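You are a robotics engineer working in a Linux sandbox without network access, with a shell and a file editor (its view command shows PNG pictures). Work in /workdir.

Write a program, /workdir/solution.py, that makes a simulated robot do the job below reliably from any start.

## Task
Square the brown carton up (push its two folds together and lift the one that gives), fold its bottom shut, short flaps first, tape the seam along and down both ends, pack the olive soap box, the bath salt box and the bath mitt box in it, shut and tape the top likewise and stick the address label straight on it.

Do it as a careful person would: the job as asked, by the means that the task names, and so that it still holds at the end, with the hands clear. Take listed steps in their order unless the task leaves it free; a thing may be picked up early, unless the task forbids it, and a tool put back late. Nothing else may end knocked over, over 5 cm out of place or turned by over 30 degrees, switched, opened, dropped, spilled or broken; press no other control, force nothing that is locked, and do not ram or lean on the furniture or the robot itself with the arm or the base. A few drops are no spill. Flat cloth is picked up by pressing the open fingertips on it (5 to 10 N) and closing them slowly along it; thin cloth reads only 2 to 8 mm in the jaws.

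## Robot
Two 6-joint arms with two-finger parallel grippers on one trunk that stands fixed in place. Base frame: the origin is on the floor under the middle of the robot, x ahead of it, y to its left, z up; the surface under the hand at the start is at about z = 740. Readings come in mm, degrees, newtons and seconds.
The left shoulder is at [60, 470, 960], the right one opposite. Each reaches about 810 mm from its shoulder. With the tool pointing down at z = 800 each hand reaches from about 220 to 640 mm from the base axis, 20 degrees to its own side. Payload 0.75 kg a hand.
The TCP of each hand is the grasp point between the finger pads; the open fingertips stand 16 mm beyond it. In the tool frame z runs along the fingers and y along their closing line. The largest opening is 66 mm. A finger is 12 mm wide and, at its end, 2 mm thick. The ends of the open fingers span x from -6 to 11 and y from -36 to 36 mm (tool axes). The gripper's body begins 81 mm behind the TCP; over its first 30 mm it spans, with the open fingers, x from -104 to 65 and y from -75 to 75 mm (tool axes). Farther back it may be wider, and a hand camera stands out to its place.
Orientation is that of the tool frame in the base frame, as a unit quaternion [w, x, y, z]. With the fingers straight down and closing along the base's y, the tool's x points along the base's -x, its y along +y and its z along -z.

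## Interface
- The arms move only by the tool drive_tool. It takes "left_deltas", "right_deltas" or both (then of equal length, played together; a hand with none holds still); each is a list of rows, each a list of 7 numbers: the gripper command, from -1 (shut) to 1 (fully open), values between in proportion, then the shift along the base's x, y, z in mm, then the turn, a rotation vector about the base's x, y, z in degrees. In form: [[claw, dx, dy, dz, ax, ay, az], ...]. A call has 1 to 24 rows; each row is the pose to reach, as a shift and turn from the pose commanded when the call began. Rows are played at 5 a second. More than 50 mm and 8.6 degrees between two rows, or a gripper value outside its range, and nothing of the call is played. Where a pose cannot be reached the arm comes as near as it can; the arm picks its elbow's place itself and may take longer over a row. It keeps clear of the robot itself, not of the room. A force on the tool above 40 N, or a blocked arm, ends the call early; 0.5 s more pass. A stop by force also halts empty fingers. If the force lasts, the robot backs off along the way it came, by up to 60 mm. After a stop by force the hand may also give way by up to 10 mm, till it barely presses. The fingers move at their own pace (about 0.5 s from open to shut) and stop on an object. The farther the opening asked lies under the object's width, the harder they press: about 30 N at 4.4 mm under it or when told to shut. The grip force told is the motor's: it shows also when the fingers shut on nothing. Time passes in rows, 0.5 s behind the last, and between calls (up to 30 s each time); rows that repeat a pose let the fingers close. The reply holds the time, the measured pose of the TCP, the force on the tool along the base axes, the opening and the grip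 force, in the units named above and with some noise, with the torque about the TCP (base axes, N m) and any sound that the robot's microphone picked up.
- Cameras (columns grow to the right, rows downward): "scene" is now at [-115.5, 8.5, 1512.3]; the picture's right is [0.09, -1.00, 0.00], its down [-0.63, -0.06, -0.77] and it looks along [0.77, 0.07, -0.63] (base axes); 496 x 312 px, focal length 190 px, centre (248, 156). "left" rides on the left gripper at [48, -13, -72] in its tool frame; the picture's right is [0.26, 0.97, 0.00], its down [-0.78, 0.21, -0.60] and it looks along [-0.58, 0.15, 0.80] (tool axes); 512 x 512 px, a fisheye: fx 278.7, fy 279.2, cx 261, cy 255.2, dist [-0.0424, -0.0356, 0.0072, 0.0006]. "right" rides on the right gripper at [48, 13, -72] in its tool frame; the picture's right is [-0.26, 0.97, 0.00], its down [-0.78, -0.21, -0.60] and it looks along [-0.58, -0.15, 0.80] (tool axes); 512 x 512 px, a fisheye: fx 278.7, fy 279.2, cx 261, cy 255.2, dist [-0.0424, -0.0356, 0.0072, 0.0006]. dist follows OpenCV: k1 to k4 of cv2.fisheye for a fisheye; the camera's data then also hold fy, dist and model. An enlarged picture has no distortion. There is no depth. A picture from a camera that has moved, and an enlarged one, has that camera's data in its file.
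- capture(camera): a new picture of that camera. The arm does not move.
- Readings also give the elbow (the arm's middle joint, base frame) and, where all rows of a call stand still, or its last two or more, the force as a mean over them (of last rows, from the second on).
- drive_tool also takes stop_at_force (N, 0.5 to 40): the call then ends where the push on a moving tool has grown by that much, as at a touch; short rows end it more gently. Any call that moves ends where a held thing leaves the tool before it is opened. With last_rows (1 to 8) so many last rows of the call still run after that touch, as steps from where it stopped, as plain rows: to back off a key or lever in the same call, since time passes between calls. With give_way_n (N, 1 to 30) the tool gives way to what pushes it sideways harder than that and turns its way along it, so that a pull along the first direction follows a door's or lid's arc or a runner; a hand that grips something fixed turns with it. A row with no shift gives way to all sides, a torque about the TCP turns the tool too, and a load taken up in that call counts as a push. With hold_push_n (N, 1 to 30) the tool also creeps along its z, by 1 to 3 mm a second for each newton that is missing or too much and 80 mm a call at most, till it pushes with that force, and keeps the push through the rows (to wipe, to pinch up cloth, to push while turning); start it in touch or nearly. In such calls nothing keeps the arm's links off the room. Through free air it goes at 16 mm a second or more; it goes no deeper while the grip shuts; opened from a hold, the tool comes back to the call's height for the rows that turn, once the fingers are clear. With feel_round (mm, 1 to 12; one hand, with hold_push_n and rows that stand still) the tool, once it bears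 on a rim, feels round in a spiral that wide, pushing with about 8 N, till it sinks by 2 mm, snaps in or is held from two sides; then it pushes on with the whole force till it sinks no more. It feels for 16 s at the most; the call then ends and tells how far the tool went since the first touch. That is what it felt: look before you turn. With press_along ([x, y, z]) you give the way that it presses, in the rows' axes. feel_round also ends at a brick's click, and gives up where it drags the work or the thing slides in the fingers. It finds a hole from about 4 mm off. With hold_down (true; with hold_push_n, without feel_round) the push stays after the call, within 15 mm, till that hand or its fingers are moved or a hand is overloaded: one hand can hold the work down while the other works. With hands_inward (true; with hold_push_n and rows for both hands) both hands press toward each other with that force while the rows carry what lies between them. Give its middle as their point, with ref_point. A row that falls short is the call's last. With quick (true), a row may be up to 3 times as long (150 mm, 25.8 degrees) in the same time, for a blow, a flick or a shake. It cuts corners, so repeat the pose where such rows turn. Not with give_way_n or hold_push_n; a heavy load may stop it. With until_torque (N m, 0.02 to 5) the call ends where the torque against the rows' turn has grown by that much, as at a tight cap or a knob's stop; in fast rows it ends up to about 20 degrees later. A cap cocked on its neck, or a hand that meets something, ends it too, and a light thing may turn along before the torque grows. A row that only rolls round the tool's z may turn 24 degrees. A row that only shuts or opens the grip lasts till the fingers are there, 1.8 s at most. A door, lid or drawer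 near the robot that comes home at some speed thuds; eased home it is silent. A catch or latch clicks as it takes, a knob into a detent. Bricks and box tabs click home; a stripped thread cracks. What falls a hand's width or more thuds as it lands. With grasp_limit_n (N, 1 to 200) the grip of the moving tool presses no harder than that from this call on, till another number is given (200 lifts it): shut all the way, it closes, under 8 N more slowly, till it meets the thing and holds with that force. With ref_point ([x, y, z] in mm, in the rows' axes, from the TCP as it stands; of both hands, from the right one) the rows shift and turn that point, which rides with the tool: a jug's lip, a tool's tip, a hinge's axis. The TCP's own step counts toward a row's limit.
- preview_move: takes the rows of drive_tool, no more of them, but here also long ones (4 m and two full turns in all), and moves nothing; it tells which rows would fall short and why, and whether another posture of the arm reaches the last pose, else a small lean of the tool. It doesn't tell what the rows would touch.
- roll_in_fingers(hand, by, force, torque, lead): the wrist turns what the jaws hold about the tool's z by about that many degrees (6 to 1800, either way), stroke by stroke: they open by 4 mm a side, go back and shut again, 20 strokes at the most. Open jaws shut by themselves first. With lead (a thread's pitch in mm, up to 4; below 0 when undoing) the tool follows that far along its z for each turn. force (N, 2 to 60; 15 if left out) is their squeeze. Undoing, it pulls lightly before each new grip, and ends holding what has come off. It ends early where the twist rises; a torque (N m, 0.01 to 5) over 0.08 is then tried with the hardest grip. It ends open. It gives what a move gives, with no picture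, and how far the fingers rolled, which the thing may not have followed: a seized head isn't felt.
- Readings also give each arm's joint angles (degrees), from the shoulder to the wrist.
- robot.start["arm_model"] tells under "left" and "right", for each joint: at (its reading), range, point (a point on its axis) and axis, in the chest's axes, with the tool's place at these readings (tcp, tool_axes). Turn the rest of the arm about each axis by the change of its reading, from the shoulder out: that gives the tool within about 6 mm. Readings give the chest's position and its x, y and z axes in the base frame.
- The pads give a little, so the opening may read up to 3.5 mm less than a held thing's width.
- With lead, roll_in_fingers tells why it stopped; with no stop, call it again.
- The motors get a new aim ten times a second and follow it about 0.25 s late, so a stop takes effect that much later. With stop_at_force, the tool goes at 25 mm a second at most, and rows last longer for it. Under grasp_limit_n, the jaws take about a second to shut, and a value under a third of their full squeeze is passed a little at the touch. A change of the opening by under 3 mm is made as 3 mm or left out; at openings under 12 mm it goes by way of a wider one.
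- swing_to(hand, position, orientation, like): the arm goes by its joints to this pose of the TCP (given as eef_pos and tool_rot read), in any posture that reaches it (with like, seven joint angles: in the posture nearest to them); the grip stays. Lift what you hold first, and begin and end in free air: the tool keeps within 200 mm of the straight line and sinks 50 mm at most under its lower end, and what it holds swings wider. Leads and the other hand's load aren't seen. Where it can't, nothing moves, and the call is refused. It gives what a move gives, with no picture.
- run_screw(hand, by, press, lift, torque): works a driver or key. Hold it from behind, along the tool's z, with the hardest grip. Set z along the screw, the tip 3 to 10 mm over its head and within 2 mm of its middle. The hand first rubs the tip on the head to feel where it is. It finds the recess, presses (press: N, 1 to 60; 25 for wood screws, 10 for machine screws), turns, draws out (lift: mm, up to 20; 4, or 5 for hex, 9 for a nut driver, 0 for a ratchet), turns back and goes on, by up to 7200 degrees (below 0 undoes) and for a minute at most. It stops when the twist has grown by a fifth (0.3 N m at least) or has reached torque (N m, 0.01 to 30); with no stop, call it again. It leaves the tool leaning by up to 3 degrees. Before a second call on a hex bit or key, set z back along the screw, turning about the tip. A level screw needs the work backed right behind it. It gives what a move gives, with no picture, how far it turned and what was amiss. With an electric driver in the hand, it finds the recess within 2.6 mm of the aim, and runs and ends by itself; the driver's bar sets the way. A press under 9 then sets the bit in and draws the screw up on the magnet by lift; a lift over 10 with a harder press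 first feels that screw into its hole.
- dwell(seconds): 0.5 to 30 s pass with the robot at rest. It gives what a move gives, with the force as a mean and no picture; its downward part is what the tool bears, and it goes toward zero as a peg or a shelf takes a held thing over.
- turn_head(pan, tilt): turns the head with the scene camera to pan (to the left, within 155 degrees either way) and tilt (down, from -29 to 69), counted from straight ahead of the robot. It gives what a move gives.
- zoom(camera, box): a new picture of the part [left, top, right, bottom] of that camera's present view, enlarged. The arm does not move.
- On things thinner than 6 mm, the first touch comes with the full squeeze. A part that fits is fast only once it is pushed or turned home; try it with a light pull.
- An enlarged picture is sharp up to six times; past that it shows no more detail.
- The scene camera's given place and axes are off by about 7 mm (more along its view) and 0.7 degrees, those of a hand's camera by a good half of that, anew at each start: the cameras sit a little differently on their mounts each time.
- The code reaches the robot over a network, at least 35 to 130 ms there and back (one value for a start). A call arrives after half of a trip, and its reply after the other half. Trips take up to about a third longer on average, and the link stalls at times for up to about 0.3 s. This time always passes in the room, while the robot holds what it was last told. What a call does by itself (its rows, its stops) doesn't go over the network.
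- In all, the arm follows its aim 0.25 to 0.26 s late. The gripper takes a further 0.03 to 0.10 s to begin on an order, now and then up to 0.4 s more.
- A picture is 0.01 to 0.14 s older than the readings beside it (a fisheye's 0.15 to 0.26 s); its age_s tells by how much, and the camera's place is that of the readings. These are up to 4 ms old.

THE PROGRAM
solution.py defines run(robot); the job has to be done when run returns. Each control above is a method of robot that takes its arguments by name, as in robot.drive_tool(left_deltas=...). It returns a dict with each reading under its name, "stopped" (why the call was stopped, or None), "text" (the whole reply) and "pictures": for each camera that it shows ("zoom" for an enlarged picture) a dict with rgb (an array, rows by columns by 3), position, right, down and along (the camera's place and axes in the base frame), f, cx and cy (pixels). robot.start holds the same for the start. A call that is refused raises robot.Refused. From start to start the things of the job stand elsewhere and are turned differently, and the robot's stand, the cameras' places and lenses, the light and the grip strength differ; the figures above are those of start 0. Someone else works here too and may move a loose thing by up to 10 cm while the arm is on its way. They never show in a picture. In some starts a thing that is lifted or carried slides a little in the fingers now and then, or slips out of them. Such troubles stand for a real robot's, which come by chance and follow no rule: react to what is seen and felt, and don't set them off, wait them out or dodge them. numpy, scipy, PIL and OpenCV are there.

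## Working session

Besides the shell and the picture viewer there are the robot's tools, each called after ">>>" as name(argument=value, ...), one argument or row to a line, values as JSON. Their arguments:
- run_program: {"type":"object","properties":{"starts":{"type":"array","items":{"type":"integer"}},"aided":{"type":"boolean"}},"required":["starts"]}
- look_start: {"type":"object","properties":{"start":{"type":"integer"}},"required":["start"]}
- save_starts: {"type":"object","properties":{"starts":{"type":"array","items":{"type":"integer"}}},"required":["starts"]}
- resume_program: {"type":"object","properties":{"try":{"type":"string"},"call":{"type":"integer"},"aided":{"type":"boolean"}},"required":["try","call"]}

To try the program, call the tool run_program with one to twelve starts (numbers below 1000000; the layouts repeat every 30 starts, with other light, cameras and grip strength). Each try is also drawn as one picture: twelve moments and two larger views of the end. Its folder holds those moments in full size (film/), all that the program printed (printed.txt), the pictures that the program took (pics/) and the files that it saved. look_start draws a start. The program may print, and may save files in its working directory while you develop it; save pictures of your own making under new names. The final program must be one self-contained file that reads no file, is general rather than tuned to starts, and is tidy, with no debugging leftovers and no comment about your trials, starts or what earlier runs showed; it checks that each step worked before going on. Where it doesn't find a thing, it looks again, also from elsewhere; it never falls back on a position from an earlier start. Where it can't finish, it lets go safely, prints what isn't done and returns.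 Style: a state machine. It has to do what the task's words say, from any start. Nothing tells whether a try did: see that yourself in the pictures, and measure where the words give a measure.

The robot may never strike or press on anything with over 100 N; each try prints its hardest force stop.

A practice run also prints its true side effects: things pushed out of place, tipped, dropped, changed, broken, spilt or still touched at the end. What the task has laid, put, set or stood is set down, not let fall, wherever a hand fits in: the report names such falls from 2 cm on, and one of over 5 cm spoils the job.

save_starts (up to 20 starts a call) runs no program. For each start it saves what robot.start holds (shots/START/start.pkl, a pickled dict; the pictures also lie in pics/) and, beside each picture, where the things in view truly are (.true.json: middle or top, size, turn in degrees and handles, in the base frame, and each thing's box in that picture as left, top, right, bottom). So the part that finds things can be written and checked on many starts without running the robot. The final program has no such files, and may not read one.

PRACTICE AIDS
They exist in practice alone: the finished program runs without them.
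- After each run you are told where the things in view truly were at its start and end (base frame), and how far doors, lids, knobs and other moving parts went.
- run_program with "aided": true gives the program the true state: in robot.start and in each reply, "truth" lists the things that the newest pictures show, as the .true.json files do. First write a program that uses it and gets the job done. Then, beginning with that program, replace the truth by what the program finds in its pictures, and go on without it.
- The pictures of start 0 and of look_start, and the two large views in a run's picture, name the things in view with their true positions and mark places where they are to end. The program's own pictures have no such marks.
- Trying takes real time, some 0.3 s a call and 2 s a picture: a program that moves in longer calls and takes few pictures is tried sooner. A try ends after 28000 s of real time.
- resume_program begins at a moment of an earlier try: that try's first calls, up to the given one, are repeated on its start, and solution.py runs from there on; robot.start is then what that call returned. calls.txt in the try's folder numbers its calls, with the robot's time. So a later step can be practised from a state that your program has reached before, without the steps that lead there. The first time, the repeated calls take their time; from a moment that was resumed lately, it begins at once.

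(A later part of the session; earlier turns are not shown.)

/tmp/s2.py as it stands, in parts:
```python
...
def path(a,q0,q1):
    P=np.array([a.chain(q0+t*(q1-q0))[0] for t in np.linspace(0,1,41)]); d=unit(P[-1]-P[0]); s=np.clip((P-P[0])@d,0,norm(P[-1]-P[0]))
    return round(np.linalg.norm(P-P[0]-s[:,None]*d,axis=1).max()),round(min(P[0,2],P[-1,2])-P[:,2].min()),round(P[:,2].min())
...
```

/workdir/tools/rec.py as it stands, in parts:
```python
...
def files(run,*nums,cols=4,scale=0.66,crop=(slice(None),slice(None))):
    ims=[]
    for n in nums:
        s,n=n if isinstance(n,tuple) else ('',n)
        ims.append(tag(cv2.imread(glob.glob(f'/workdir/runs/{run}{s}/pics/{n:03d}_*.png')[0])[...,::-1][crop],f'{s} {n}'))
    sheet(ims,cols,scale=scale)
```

View /workdir/runs/101_start291168/film.png

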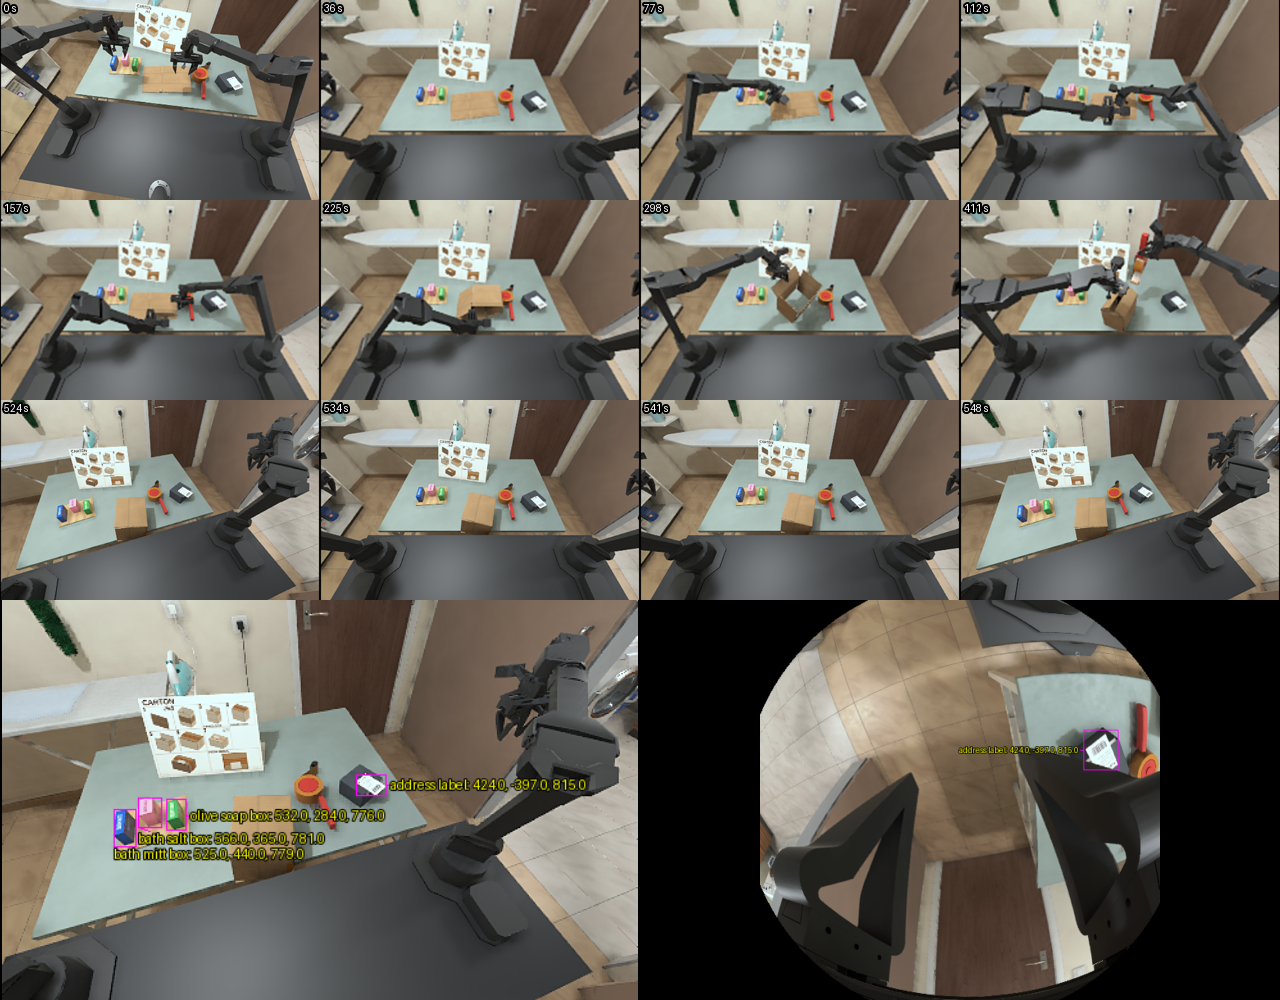

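```bash
cd /workdir; sed -n 225,295p runs/101_start291168/calls.txt | tr '\n' ';'; ls runs/101_start291168/pics | grep png | tail -90 | tr '\n' ' '
```

```text
225 393.0 s drive_tool;226 393.8 s drive_tool;227 393.8 s zoom;228 395.6 s drive_tool;229 397.4 s drive_tool;230 402.8 s drive_tool;231 403.8 s drive_tool;232 405.7 s drive_tool;233 408.1 s drive_tool;234 408.2 s zoom;235 411.4 s swing_to;236 412.6 s drive_tool;237 413.4 s drive_tool;238 413.4 s zoom;239 416.4 s drive_tool;240 416.5 s zoom;241 418.8 s drive_tool;242 419.7 s drive_tool;243 420.5 s drive_tool;244 421.2 s drive_tool;245 423.8 s drive_tool;246 426.7 s drive_tool;247 428.7 s drive_tool;248 431.7 s drive_tool;249 431.8 s zoom;250 433.0 s drive_tool;251 434.4 s drive_tool;252 436.6 s drive_tool;253 436.6 s zoom;254 439.5 s drive_tool;255 440.8 s drive_tool;256 442.8 s drive_tool;257 448.3 s drive_tool;258 449.5 s drive_tool;259 453.9 s drive_tool;260 455.0 s drive_tool;261 456.3 s drive_tool;262 457.5 s drive_tool;263 458.6 s drive_tool;264 459.8 s drive_tool;265 461.2 s drive_tool;266 462.8 s drive_tool;267 462.8 s zoom;268 463.0 s zoom;269 468.7 s drive_tool;270 471.3 s drive_tool;271 472.7 s drive_tool;272 474.3 s drive_tool;273 475.9 s drive_tool;274 477.4 s drive_tool;275 479.0 s drive_tool;276 480.0 s drive_tool;277 485.4 s drive_tool;278 487.2 s drive_tool;279 491.3 s drive_tool;280 491.4 s zoom;281 492.7 s drive_tool;282 494.5 s drive_tool;283 496.9 s drive_tool;284 499.9 s drive_tool;285 505.3 s drive_tool;286 506.3 s drive_tool;287 509.2 s drive_tool;288 510.0 s drive_tool;289 511.8 s drive_tool;290 513.2 s drive_tool;291 514.5 s drive_tool;292 516.7 s swing_to;293 519.2 s swing_to;294 519.3 s zoom;295 519.6 s zoom;037_zoom.png 039_zoom.png 041_zoom.png 043_zoom.png 046_zoom.png 048_zoom.png 051_zoom.png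 053_zoom.png 056_zoom.png 057_zoom.png 058_zoom.png 059_zoom.png 060_zoom.png 061_zoom.png 062_zoom.png 063_zoom.png 064_zoom.png 066_zoom.png 067_zoom.png 071_zoom.png 080_zoom.png 093_zoom.png 094_zoom.png 097_zoom.png 123_zoom.png 124_zoom.png 128_zoom.png 160_zoom.png 163_zoom.png 174_zoom.png 177_zoom.png 200_zoom.png 203_zoom.png 213_zoom.png 217_zoom.png 221_zoom.png 225_zoom.png 232_zoom.png 243_zoom.png 256_zoom.png 257_zoom.png 258_zoom.png 265_zoom.png 272_zoom.png 277_zoom.png 279_zoom.png 288_zoom.png 293_zoom.png 308_zoom.png 309_zoom.png 322_zoom.png 337_zoom.png 338_zoom.png 339_zoom.png 341_scene.png 342_zoom.png 343_zoom.png 345_scene.png 346_zoom.png 347_zoom.png 350_scene.png 351_zoom.png 352_zoom.png 353_zoom.png 355_scene.png 356_zoom.png 357_zoom.png 359_scene.png 360_zoom.png 361_zoom.png 364_scene.png 365_zoom.png 366_zoom.png 367_zoom.png 369_scene.png 370_zoom.png 371_zoom.png 373_scene.png 374_zoom.png 375_zoom.png 378_scene.png 379_zoom.png 380_zoom.png 381_zoom.png 383_scene.png 384_zoom.png 385_zoom.png 387_scene.png 388_zoom.png 389_zoom.png 
```

```bash
cd /workdir; python3 - <<'E'
import sys; sys.path.insert(0,'tools')
from rec import *
files('101_start291168',232,243,256,257,258,265,272,277,279,288,293,308,309,322,337,338,cols=4,scale=0.66)
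E
```

```text
(no output)
```

View /workdir/v/a.png

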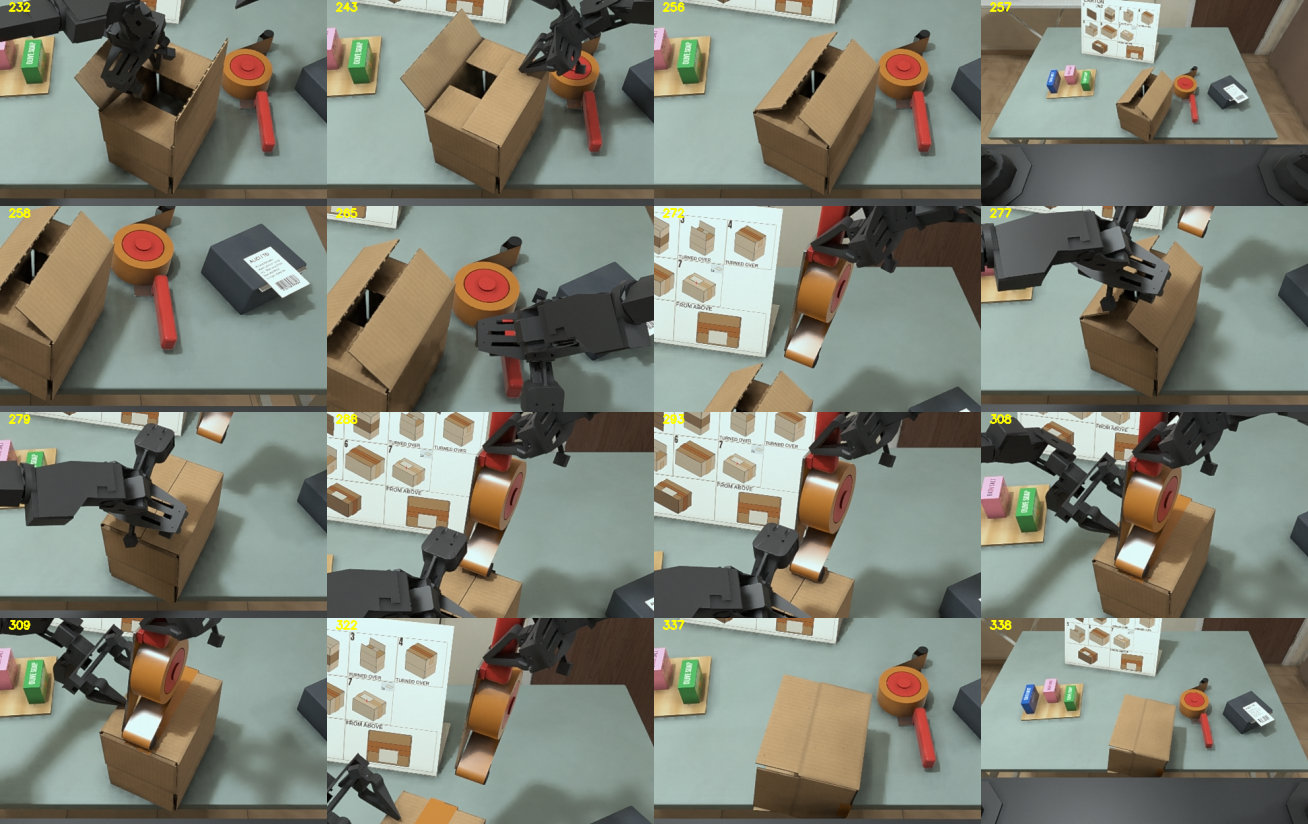

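```bash
cd /workdir; sed -n 1,420p src/c_job.py
```

```text
# ---------------------------------------------------------------- the job

PARKED = {LEFT: vec(250, 650, 1100), RIGHT: vec(250, -650, 1100)}
# Fingertips, azimuth, tilt and roll of the right hand and the way that its wrist is bent; the left one mirrors them.
SHOWN_POSES = (((390, -260, 940), (70, 30, -10), 1), ((330, -120, 870), (110, 35, 100), 1), ((340, 30, 870), (130, 35, 100), 1),
               ((410, -20, 940), (80, 55, 100), 1), ((340, 20, 870), (130, 45, 180), 1), ((420, -210, 870), (120, 35, -170), 1),
               ((390, -170, 880), (50, 60, 10), 1), ((360, -240, 940), (80, 45, -100), 1), ((420, -250, 940), (60, 60, 180), -1),
               ((420, -150, 870), (120, 20, 160), -1))
TASKS = ("square the carton up", "fold the bottom shut", "tape the bottom", *(f"pack the {kind.name}" for kind in BOXES),
         "fold the top shut", "tape the top", "stick the label on")
END_NAMES = {BOTTOM: "bottom", TOP: "top"}
MOST_TRIES = {"slide_flat": 9, "raise_flap": 8, "fold_short_flaps": 6, "fold_near_flap": 7, "take_gun": 7, "hold_flaps": 7,
              "tape_first_end": 10, "place_carton": 6, "recover": 8, "review_squaring": 8, "review_flaps": 6, "review_taping": 7,
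              "give_up": 1}
SPRING_BACK, OVER_SQUARE, LEAST_SQUARE, LEAST_FOLD = 54.0, 138.0, 80.0, 35.0
CREASE_TORQUE, PIN_FORCE = 240.0, 18.0
TAPE_END, TAPE_PRESS, MOST_PIVOT, ON_NOSE = 55.0, 8.0, 13.0, 80.0
# Pressed on a wall, the gun gives toward the far flap by about so much.
WALL_DRIFT = 6.0
# Where its handle pries the jaws apart by these millimetres, the gun has turned by these degrees; for each, its roller runs so far ahead.
PRY_TURN, PRY_RUN = ((0, 4.2, 6), (0, 16, 19)), 15.0
SQUEEZE, SQUEEZE_OFFSET = 6.5, 29.0
GRIP_DEPTH, BOX_SQUEEZE, BOX_WEIGHT = 13.0, 12.0, 1.5
PICK_TILTS = [(3, 0), (12, 0), (20, 0), (10, 8), (20, 8), (30, 0), (30, 8), (10, 16), (20, 16), (30, 16), (40, 8), (20, 24), (35, 24)]
LABEL_PITCHES, LABEL_ASIDES = (33, 42, 25, 50, 58), (18, 10, 25, 5, 0, 32)
CARRY_TILTS = [(3, 0), (8, 5), (12, 10), (16, 15), (20, 20), (26, 25)]


def choose(arm, routes, beside=None, easy=EASY_BEND, flex_sign=1):
    """The first route that the arm follows with ease, or else the one that stretches it least."""
    best, most = None, LEAST_BEND
    for route in routes:
        bend = arm.least_bend(route, flex_sign, beside)
        if bend >= easy:
            return route
        if bend > most:
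            best, most = route, bend
    if best is None:
        raise Trouble(f"the work is out of the {arm.side} arm's reach")
    return best


def is_parked(arm):
    return norm(arm.aim.pos - PARKED[arm.side]) < 30


def crease_force(bend, radius):
    return CREASE_TORQUE / radius * float(np.clip(bend / SPRING_BACK, 0, 1))


def pitched(direction, pitch, bank, away):
    """Fingers down, their tips swung by pitch along direction and by bank to the side that lies toward away."""
    return turn(direction, bank * np.sign(np.cross(EZ, direction) @ away)) @ tool(bearing(direction), pitch)


def between(start, end, share, height=0.0):
    """Turn and new middle of a carton on its way from start to end."""
    return (turn_by(share * turn_between(start.axes, end.axes)),
            start.middle + share * (end.middle - start.middle) + height * EZ)


class Job:
    """The state machine: each state is a method that does one step, checks it and names the next."""

    def __init__(self, robot):
        self.rig = Rig(robot)
        self.left, self.right = self.rig.arms
        self.eye = Eye(self.rig)
        self.carton = self.lane = self.gun = self.held = self.way_back = self.label_grasp = self.label_sign = None
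        self.end = BOTTOM
        self.to_do, self.doubtful = list(TASKS), []
        self.roller_trim = np.zeros(3)
        self.tries = Counter()
        self.state = self.review = "calibrate"

    def step(self):
        state = self.state
        self.tries[state, len(self.to_do)] += 1
        try:
            if self.attempt > MOST_TRIES.get(state, 4):
                self.state = "give_up"
            else:
                self.state = getattr(self, state)()
        except (Trouble, self.rig.robot.Refused) as trouble:
            print(f"{state.replace('_', ' ')}: {trouble}")
            self.state = None if state == "give_up" else "recover"

    @property
    def attempt(self):
        return self.tries[self.state, len(self.to_do)]

    @property
    def boxes_left(self):
        return [kind for kind in BOXES if f"pack the {kind.name}" in self.to_do]

    def tick(self, task):
        if task in self.to_do:
            self.to_do.remove(task)

    # ------------------------------------------------------------ when something goes wrong

    def let_go(self):
        """Put down what is held, and take both hands out of the way."""
        rig, (held, arms) = self.rig, self.held or (None, ())
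        if held == "gun" and self.right.width > 10:
            with suppress(Trouble):
                self.clear_gun()
            self.lay_gun_down()
        elif held == "label":
            rig.grip(self.right, jaws(10))
        elif held == "box" and self.left.width > 10:
            rig.go(self.left, Aim(np.append(self.left.pos[:2], max(self.left.pos[2], self.way_back[0].pos[2]))), *self.way_back, step=14)
            rig.grip(self.left, OPEN, grasp_limit_n=200)
        elif held == "carton":
            if len(arms) > 1 or arms[0].width > 0.8:
                rig.lower(arms, min(arm.tip[2] for arm in arms) - TABLE - 25, step=6)
            rig.move({arm: Aim(grip=jaws(arm.width + 20), load=NO_LOAD) for arm in arms}, pause=4)
        self.held = None
        rig.move({arm: Aim(load=NO_LOAD) for arm in rig.arms}, grasp_limit_n=200)
        for arm in rig.arms:
            if not is_parked(arm):
                for up in (970 - arm.tip[2], 60, 0) * int(arm.tip[2] < 1100):
                    with suppress(Trouble):
                        self.withdraw(arm, 60, max(up, 0))
                        break
        self.park(*rig.arms)

    def recover(self):
        self.let_go()
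        return self.review

    def give_up(self):
        print("Not done: " + ", ".join(self.doubtful + self.to_do))
        self.let_go()

    def lying_guesses(self):
        lying = replace(self.carton, origin=(TABLE + CARD) * EZ, axes=turn(EZ, -90))
        return [replace(lying, shear=shear).moved(self.carton.middle, 0) for shear in (2, 38, 90)]

    def review_squaring(self):
        """Go on from how the carton lies or stands."""
        standing = replace(self.carton, shear=90).standing(self.carton.middle, WORK_HEADING, bottom_up=True)
        self.carton = self.eye.likeliest([*self.lying_guesses(), standing])
        self.carton = self.eye.carton(self.carton, BACK_BOTTOM)
        if self.carton.shear < 10:
            return "slide_flat"
        return "place_carton" if not self.carton.lying else "stand_up" if self.carton.shear > LEAST_SQUARE else "make_room"

    def review_flaps(self):
        """Go on from how far the flaps are folded."""
        near, far = (self.flap_toward(side * self.seam[2]) for side in (-1, 1))
        raised = -40.0 * (far == BACK_BOTTOM)
        guesses = [self.carton.with_flaps({**dict.fromkeys(self.short_flaps, short), near: near_angle, far: far_angle})
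                   for short, near_angle, far_angle in ((0, 0, raised), (65, 0, raised), (87, 50, raised), (87, 50, 50), (90, 90, 90))]
        self.carton = self.eye.likeliest(guesses + self.lying_guesses() * (self.end == BOTTOM), near, far)
        if self.carton.lying:
            self.review = "review_squaring"
            return self.review
        if self.carton.flaps[far] > LEAST_FOLD:
            return "take_gun"
        if self.carton.flaps[near] > LEAST_FOLD:
            return "fold_near_flap"
        self.carton = self.eye.carton(self.carton, *self.short_flaps)
        return "place_carton"

    def review_taping(self):
        """Go on from where the carton stands, be its flaps down or sprung up."""
        self.carton = self.eye.likeliest([self.carton.with_flaps(dict.fromkeys(self.long_flaps, angle)) for angle in (50.0, 90.0)])
        return "take_gun"

    def review_turn(self):
        """Go on from which end of the carton is up."""
        spot, direction = self.carton.middle, bearing(self.seam[1])
        self.carton = self.eye.likeliest([self.carton.standing(spot, direction, bottom_up) for bottom_up in (True, False)])
        self.end = TOP if self.carton.axes[2, 1] > 0 else BOTTOM
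        return "place_carton" if self.end == TOP else "turn_over"

    def review_packing(self):
        """Go on from which boxes are in the carton."""
        self.carton = self.eye.likeliest([self.carton])
        for kind in self.boxes_left:
            if self.eye.shows_inside(self.carton, kind):
                self.tick(f"pack the {kind.name}")
        return "place_carton"

    # ------------------------------------------------------------ moves that several states use

    def park(self, *arms):
        for arm in arms:
            if not is_parked(arm):
                self.rig.swing(arm, Aim(PARKED[arm.side], tool(0, 0), load=NO_LOAD))

    def hover(self, arm, aim, height=110.0):
        """Swing in above aim, as high as the arm reaches."""
        options = [replace(aim, pos=aim.pos + EZ * height * share) for share in (1, 0.8, 0.6, 0.4, 0.2)]
        self.rig.swing(arm, max(options, key=lambda above: min(arm.least_bend([above, aim]), EASY_BEND)))

    def arrive(self, arm, aim, height=110.0):
        self.hover(arm, aim, height)
        self.rig.go(arm, aim)

    def withdraw(self, arm, back, up):
        """Draw the hand back along its fingers and up, less far up where the arm would be stretched."""
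        rig = self.rig
        away = arm.aim.pos - back * arm.aim.rot[:, 2]
        homeward = unit((arm.shoulder - away) * (1, 1, 0))
        rig.go(arm, *choose(arm, ([Aim(arm.aim.pos - 25 * arm.aim.rot[:, 2] + 8 * EZ + inward / 4 * homeward, load=NO_LOAD),
                                   Aim(away + up * EZ + inward * homeward)]
                                  for inward in (0, 15, 30, 45, 60)), flex_sign=1 if arm.planned[4] > 0 else -1), step=14)

    def touch_down(self, arm, point, rot, table=False):
        """Lower the shut fingertips onto a level face at point; returns the height that they read there."""
        self.rig.go(arm, tip_at(point + 9 * EZ, rot), tip_at(point + 5 * EZ, rot))
        if not self.rig.lower([arm], 21):
            raise Trouble("the fingers found no surface")
        if table and abs(arm.tip[2] - TABLE) < 7:
            self.eye.note_touch(arm, TABLE + 0.5)
        return arm.tip[2]

    def stand_back(self, expected, *flaps):
        """Take the hands out of the view, and see how the carton has come to stand."""
        self.carton = expected
        self.park(*self.rig.arms)
        self.carton = self.eye.carton(expected, *flaps)

    def confirm_carton(self):
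        """Look once more with the hands poised: someone may have moved the carton meanwhile."""
        seen, _ = self.eye.nearest(self.carton)
        if not seen.is_near(self.carton, 12, 6):
            self.carton = seen
            raise Trouble("the carton is not where it was")

    # ------------------------------------------------------------ squaring up

    def calibrate(self):
        """Each hand shows its open fingers to the head camera in several postures."""
        self.park(self.left, self.right)
        self.eye.face(0)
        for arm in self.rig.arms:
            for point, (azimuth, tilt, roll), flex_sign in SHOWN_POSES:
                self.rig.swing(arm, tip_at(vec(*point) * (1, arm.sign, 1), tool(arm.sign * azimuth, tilt, arm.sign * roll)), flex_sign)
                self.eye.sight_hand(arm)
            self.park(arm)
        if min(self.eye.calibrate()) < 10:
            raise Trouble("the fingers are not plain to see")
        return "survey"

    def survey(self):
        self.review = "survey"
        self.lane = self.eye.lane(self.left.nearest_press(tool(0, 44, 90), PIN_FORCE))
        self.carton = self.eye.flat_carton()
        self.review = "review_squaring"
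        return "slide_flat"

    def slide_flat(self):
        """Draw the flat carton to where both hands can work on it."""
        rig, carton, goal = self.rig, self.carton, self.lane.flat_place(self.carton)
        if goal is None or self.attempt % 4 == 0:
            return "raise_flap"
        routes = {}
        for arm, along in ((self.left, -35), (self.right, 175)):
            spot = carton.point(along, 0, 8)
            path = [middle + spin @ (spot - carton.middle)
                    for spin, middle in (between(carton, goal, share) for share in np.linspace(0, 1, 6))]
            toward = bearing(path[3] - arm.shoulder)
            routes[arm] = choose(arm, ([tip_at(p, tool(toward, tilt, 90), grip=SHUT) for p in path]
                                       for tilt in (12, 22, 32, 40, 46)))
        for arm, route in routes.items():
            self.arrive(arm, replace(route[0], pos=route[0].pos + 20 * EZ))
            self.confirm_carton()
            drop = self.touch_down(arm, route[0].pos + TIP * route[0].rot[:, 2], route[0].rot) - TABLE - 11.5
            pull = 3 * unit(route[-1].pos - route[0].pos)
            routes[arm] = [replace(aim, pos=aim.pos + drop * EZ, load=wrench(min(i, 1) * pull - 7 * EZ))
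                           for i, aim in enumerate(route)]
        rig.move(routes, step=8, pause=2)
        rig.relax(*rig.arms)
        rig.move({arm: Aim(arm.pos + 70 * EZ) for arm in rig.arms})
        self.stand_back(replace(goal, flaps=carton.flaps))
        return "slide_flat"

    def bend_flap(self, goal, push, ajar):
        """Hold the flat carton down and bend its upper bottom flap up: by its edge, or from below if it is ajar."""
        rig, left, right, carton = self.rig, self.left, self.right, self.carton
        _, v, _ = carton.axes.T
        hold, = choose(right, ([tip_at(spot, tool(bearing(spot - right.shoulder) + 25, tilt), grip=SHUT)]
                               for spot in (carton.point(along, 5, 20) for along in (80, 110, 140))
                               for tilt in (35, 42, 48, 54)))
        self.arrive(right, hold)
        self.confirm_carton()
        self.touch_down(right, hold.pos + TIP * hold.rot[:, 2] - 11.5 * EZ, hold.rot)
        rig.press(right, -23 * EZ)

        hinge = carton.point(60, -HEIGHT / 2, 0)
        beside = hinge - (FLAP + 14) * v - CARD * EZ
        rot = choose(left, ([tip_at(point, tool(bearing(v) + aside, tilt, roll)) for point in (beside, beside + 90 * EZ, hinge + FLAP * EZ)]
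                            for roll in (90, -90) for aside in (0, -15, -30, -42, -54, -66) for tilt in (44, 38, 32)))[0].rot

        def arc(angle, radius, inward=0.0, onward=0.0):
            out, on = sin(angle) * EZ - cos(angle) * v, sin(angle) * v + cos(angle) * EZ
            return tip_at(hinge + 5.6 * EZ + radius * out, rot, onward * on - inward * out)

        self.arrive(left, tip_at(beside + 18 * EZ, rot, grip=SHUT))
        if ajar:
            rig.go(left, arc(8, FLAP + 12), arc(12, FLAP - 8), step=5)
        else:
            hinge[2] = self.touch_down(left, beside + 1.4 * EZ, rot, table=True) - 1.4
            rig.go(left, tip_at(hinge - (FLAP + 12) * v + 8 * EZ, rot), step=4)
            rig.settle(left, tolerance=1.5)
            rig.go(left, tip_at(hinge - (FLAP - 6) * v + 8 * EZ, rot), tip_at(hinge - (FLAP - 6) * v + 8 * EZ, rot, 3 * v),
                   tip_at(hinge - (FLAP - 6) * v + 3.6 * EZ, rot, 3 * v), step=3)
            hinge += v * ((left.tip - hinge) @ v + FLAP - 1)
        rig.go(left, *(arc(a, FLAP - 5, 4, min(push, a / 4)) for a in (6, 15, 25, 35, 45, 60, 75, goal)[2 * ajar:]), step=4)
        rig.go(left, *(arc(a, FLAP - 9) for a in (75, 60, 45, 30)), step=7)
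        rig.go(left, arc(25, FLAP + 16))
        rig.relax(right)
        rig.move({right: Aim(right.aim.pos + 90 * EZ), left: Aim(left.aim.pos + 60 * EZ)})
        self.stand_back(carton.with_flaps({BACK_BOTTOM: -41.0}), BACK_BOTTOM)

    def raise_flap(self):
        """Bare the lower bottom flap, by which the carton can then be pinned."""
        if self.eye.is_raised(self.carton, BACK_BOTTOM):
            return "open_carton" if self.carton.flaps[BACK_BOTTOM] < -LEAST_FOLD else "raise_flap_further"
        self.bend_flap(90, 4, ajar=False)
        return "raise_flap"

    def raise_flap_further(self):
        self.bend_flap(102, 7, ajar=True)
        return "open_carton"

    def shear(self, goal, hold=0):
        """Pin the front flap, push the right fold toward the left one and lift it, till the walls stand at goal."""
        rig, left, right, carton = self.rig, self.left, self.right, self.carton
        u, v, _ = carton.axes.T
        flat = carton.shear < 10
        spot = carton.point(62 if flat else 5, -HEIGHT / 2 - FLAP + 10, 1.4)

        def pinning(rot):
            """The fingertips dig into the card, so they are twisted out of it and drawn off its edge."""
            upright, twisted = turn(np.cross(EZ, v), 7) @ rot, rolled(rot, -28 * np.sign(rot[2, 1]))
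            return [tip_at(spot - 24 * v + 90 * EZ, rot), tip_at(spot - 18 * v + 26 * EZ, rot, grip=SHUT),
                    tip_at(spot, rot, -PIN_FORCE * EZ), tip_at(spot, rot, -6 * EZ), tip_at(spot, twisted, -6 * EZ),
                    tip_at(spot + 2 * EZ, twisted), tip_at(spot + 5 * EZ, rot, grip=jaws(12)), tip_at(spot + 5 * EZ - 16 * v, upright),
                    tip_at(spot + 26 * EZ - 22 * v, upright), tip_at(spot + 232 * EZ - 34 * v, upright)]

        def overhang(rot):
            """How far the hand reaches over the fingertips, where the raised flap has to pass."""
            return max(((HAND_CORNERS - TIP * EZ) @ rot.T @ v).max(), -18) * flat

        rots = [tool(bearing(v) + aside, tilt, roll) for roll in (90, -90)
                for aside in (0, -12, -22, -32, -42, -52, -60) for tilt in (47, 44, 41, 38, 35)]
        before = choose(left, map(pinning, sorted(rots, key=overhang)), easy=48 if flat else EASY_BEND)[1]
        print("  pin", round(spot[0]), round(overhang(before.rot)))
        self.arrive(left, before)
        self.confirm_carton()
        spot[2] = self.touch_down(left, spot, before.rot)
        rig.press(left, -PIN_FORCE * EZ)

        hinge = carton.point(LENGTH / 2, -34 if flat else -20, 0)

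        def arc(angle, radius, inward=0.0, onward=0.0):
            out, on = cos(angle) * u + sin(angle) * EZ, cos(angle) * EZ - sin(angle) * u
            toward = np.interp(angle, (10, 90), (bearing(-u), bearing(hinge - right.shoulder) + 15))
            rot = tool(toward, np.interp(angle, (2, 12, 60, 140), (7, 18, 35, 55) if flat else (42, 42, 42, 55)), 90)
            return tip_at(hinge + radius * out, rot, onward * on - inward * out, SHUT)

        push = 7 + 2 * self.attempt

        def lift(angle):
            if not flat:
                return arc(angle - np.interp(angle, (50, 80), (5, 2)), WIDTH - 12, np.interp(angle, (25, 70), (2, 0)), 3)
            radius, inward, onward = (np.interp(angle, (25, 70), ends) for ends in ((WIDTH, WIDTH - 12), (push, 0), (2, 3)))
            return arc(angle - np.interp(angle, (0, 60), (0, 2)), radius, inward, onward)

        def braced(route, pin=left.aim.load):
            return {right: route, left: [Aim(load=pin + wrench(0.4 * flat * max(-aim.load[:3] @ u - 3, 0) * u)) for aim in route]}

        if flat:
            start = arc(0, WIDTH + 13)
            self.arrive(right, replace(start, pos=start.pos + 10 * EZ))
            hinge[2] = self.touch_down(right, hinge + (WIDTH + 13) * u - CARD * EZ, start.rot, table=True) + CARD
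            rig.go(right, arc(0.4, WIDTH + 12), step=4)
            rig.settle(right)
            rig.go(right, arc(0.4, WIDTH), arc(0.4, WIDTH, 6), step=4)
            hinge += u * np.clip((right.tip - hinge) @ u - WIDTH - 2, -10, 10)
            rig.move(braced([arc(0.4, WIDTH, push), lift(5), lift(10)]), step=4)
        else:
            self.arrive(right, arc(carton.shear - 12, WIDTH + 24 if carton.shear < 60 else WIDTH - 12))
            rig.go(right, arc(carton.shear - 11, WIDTH - 12), step=8)
        rig.move(braced([lift(a) for a in np.linspace(max(carton.shear, 10), goal, 12)[1:]]), step=7, pause=2)
        if hold:
            rig.wait(hold)
        note(self, "pushed")
        rest = goal - SPRING_BACK
        rig.go(right, *(arc(a, WIDTH - 10) for a in np.linspace(goal, rest - 14, 6)[1:]), arc(rest - 14, WIDTH + 25), step=14)
        *loosening, drawn, clear, high = pinning(before.rot)[3:]
        rig.go(left, *loosening, pause=2)
        rig.go(left, drawn, clear, step=8)
        rig.move({right: Aim(right.aim.pos + 70 * EZ), left: high})
        if flat:
            self.eye.calibrate()
        self.stand_back(replace(carton, shear=rest), BACK_BOTTOM)

    def open_carton(self):
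        self.shear(98)
        if self.carton.shear < 20:
            raise Trouble("the carton has stayed flat")
        return "make_room"

    def carry_by_flap(self, flap, goal, lift):
        """Take the carton by a long flap and set it down as goal."""
        rig, left, carton = self.rig, self.left, self.carton
        hinge, along, out, normal = carton.flap_frame(flap)
        u = unit(along) * np.sign(along @ (hinge - left.shoulder))
        hinge = hinge + u * ((carton.middle - hinge) @ u)

        def route(splay, aside):
            rot = tool_along(-out * cos(splay) + u * sin(splay), normal)
            point = hinge + 45 * out - aside * u
```

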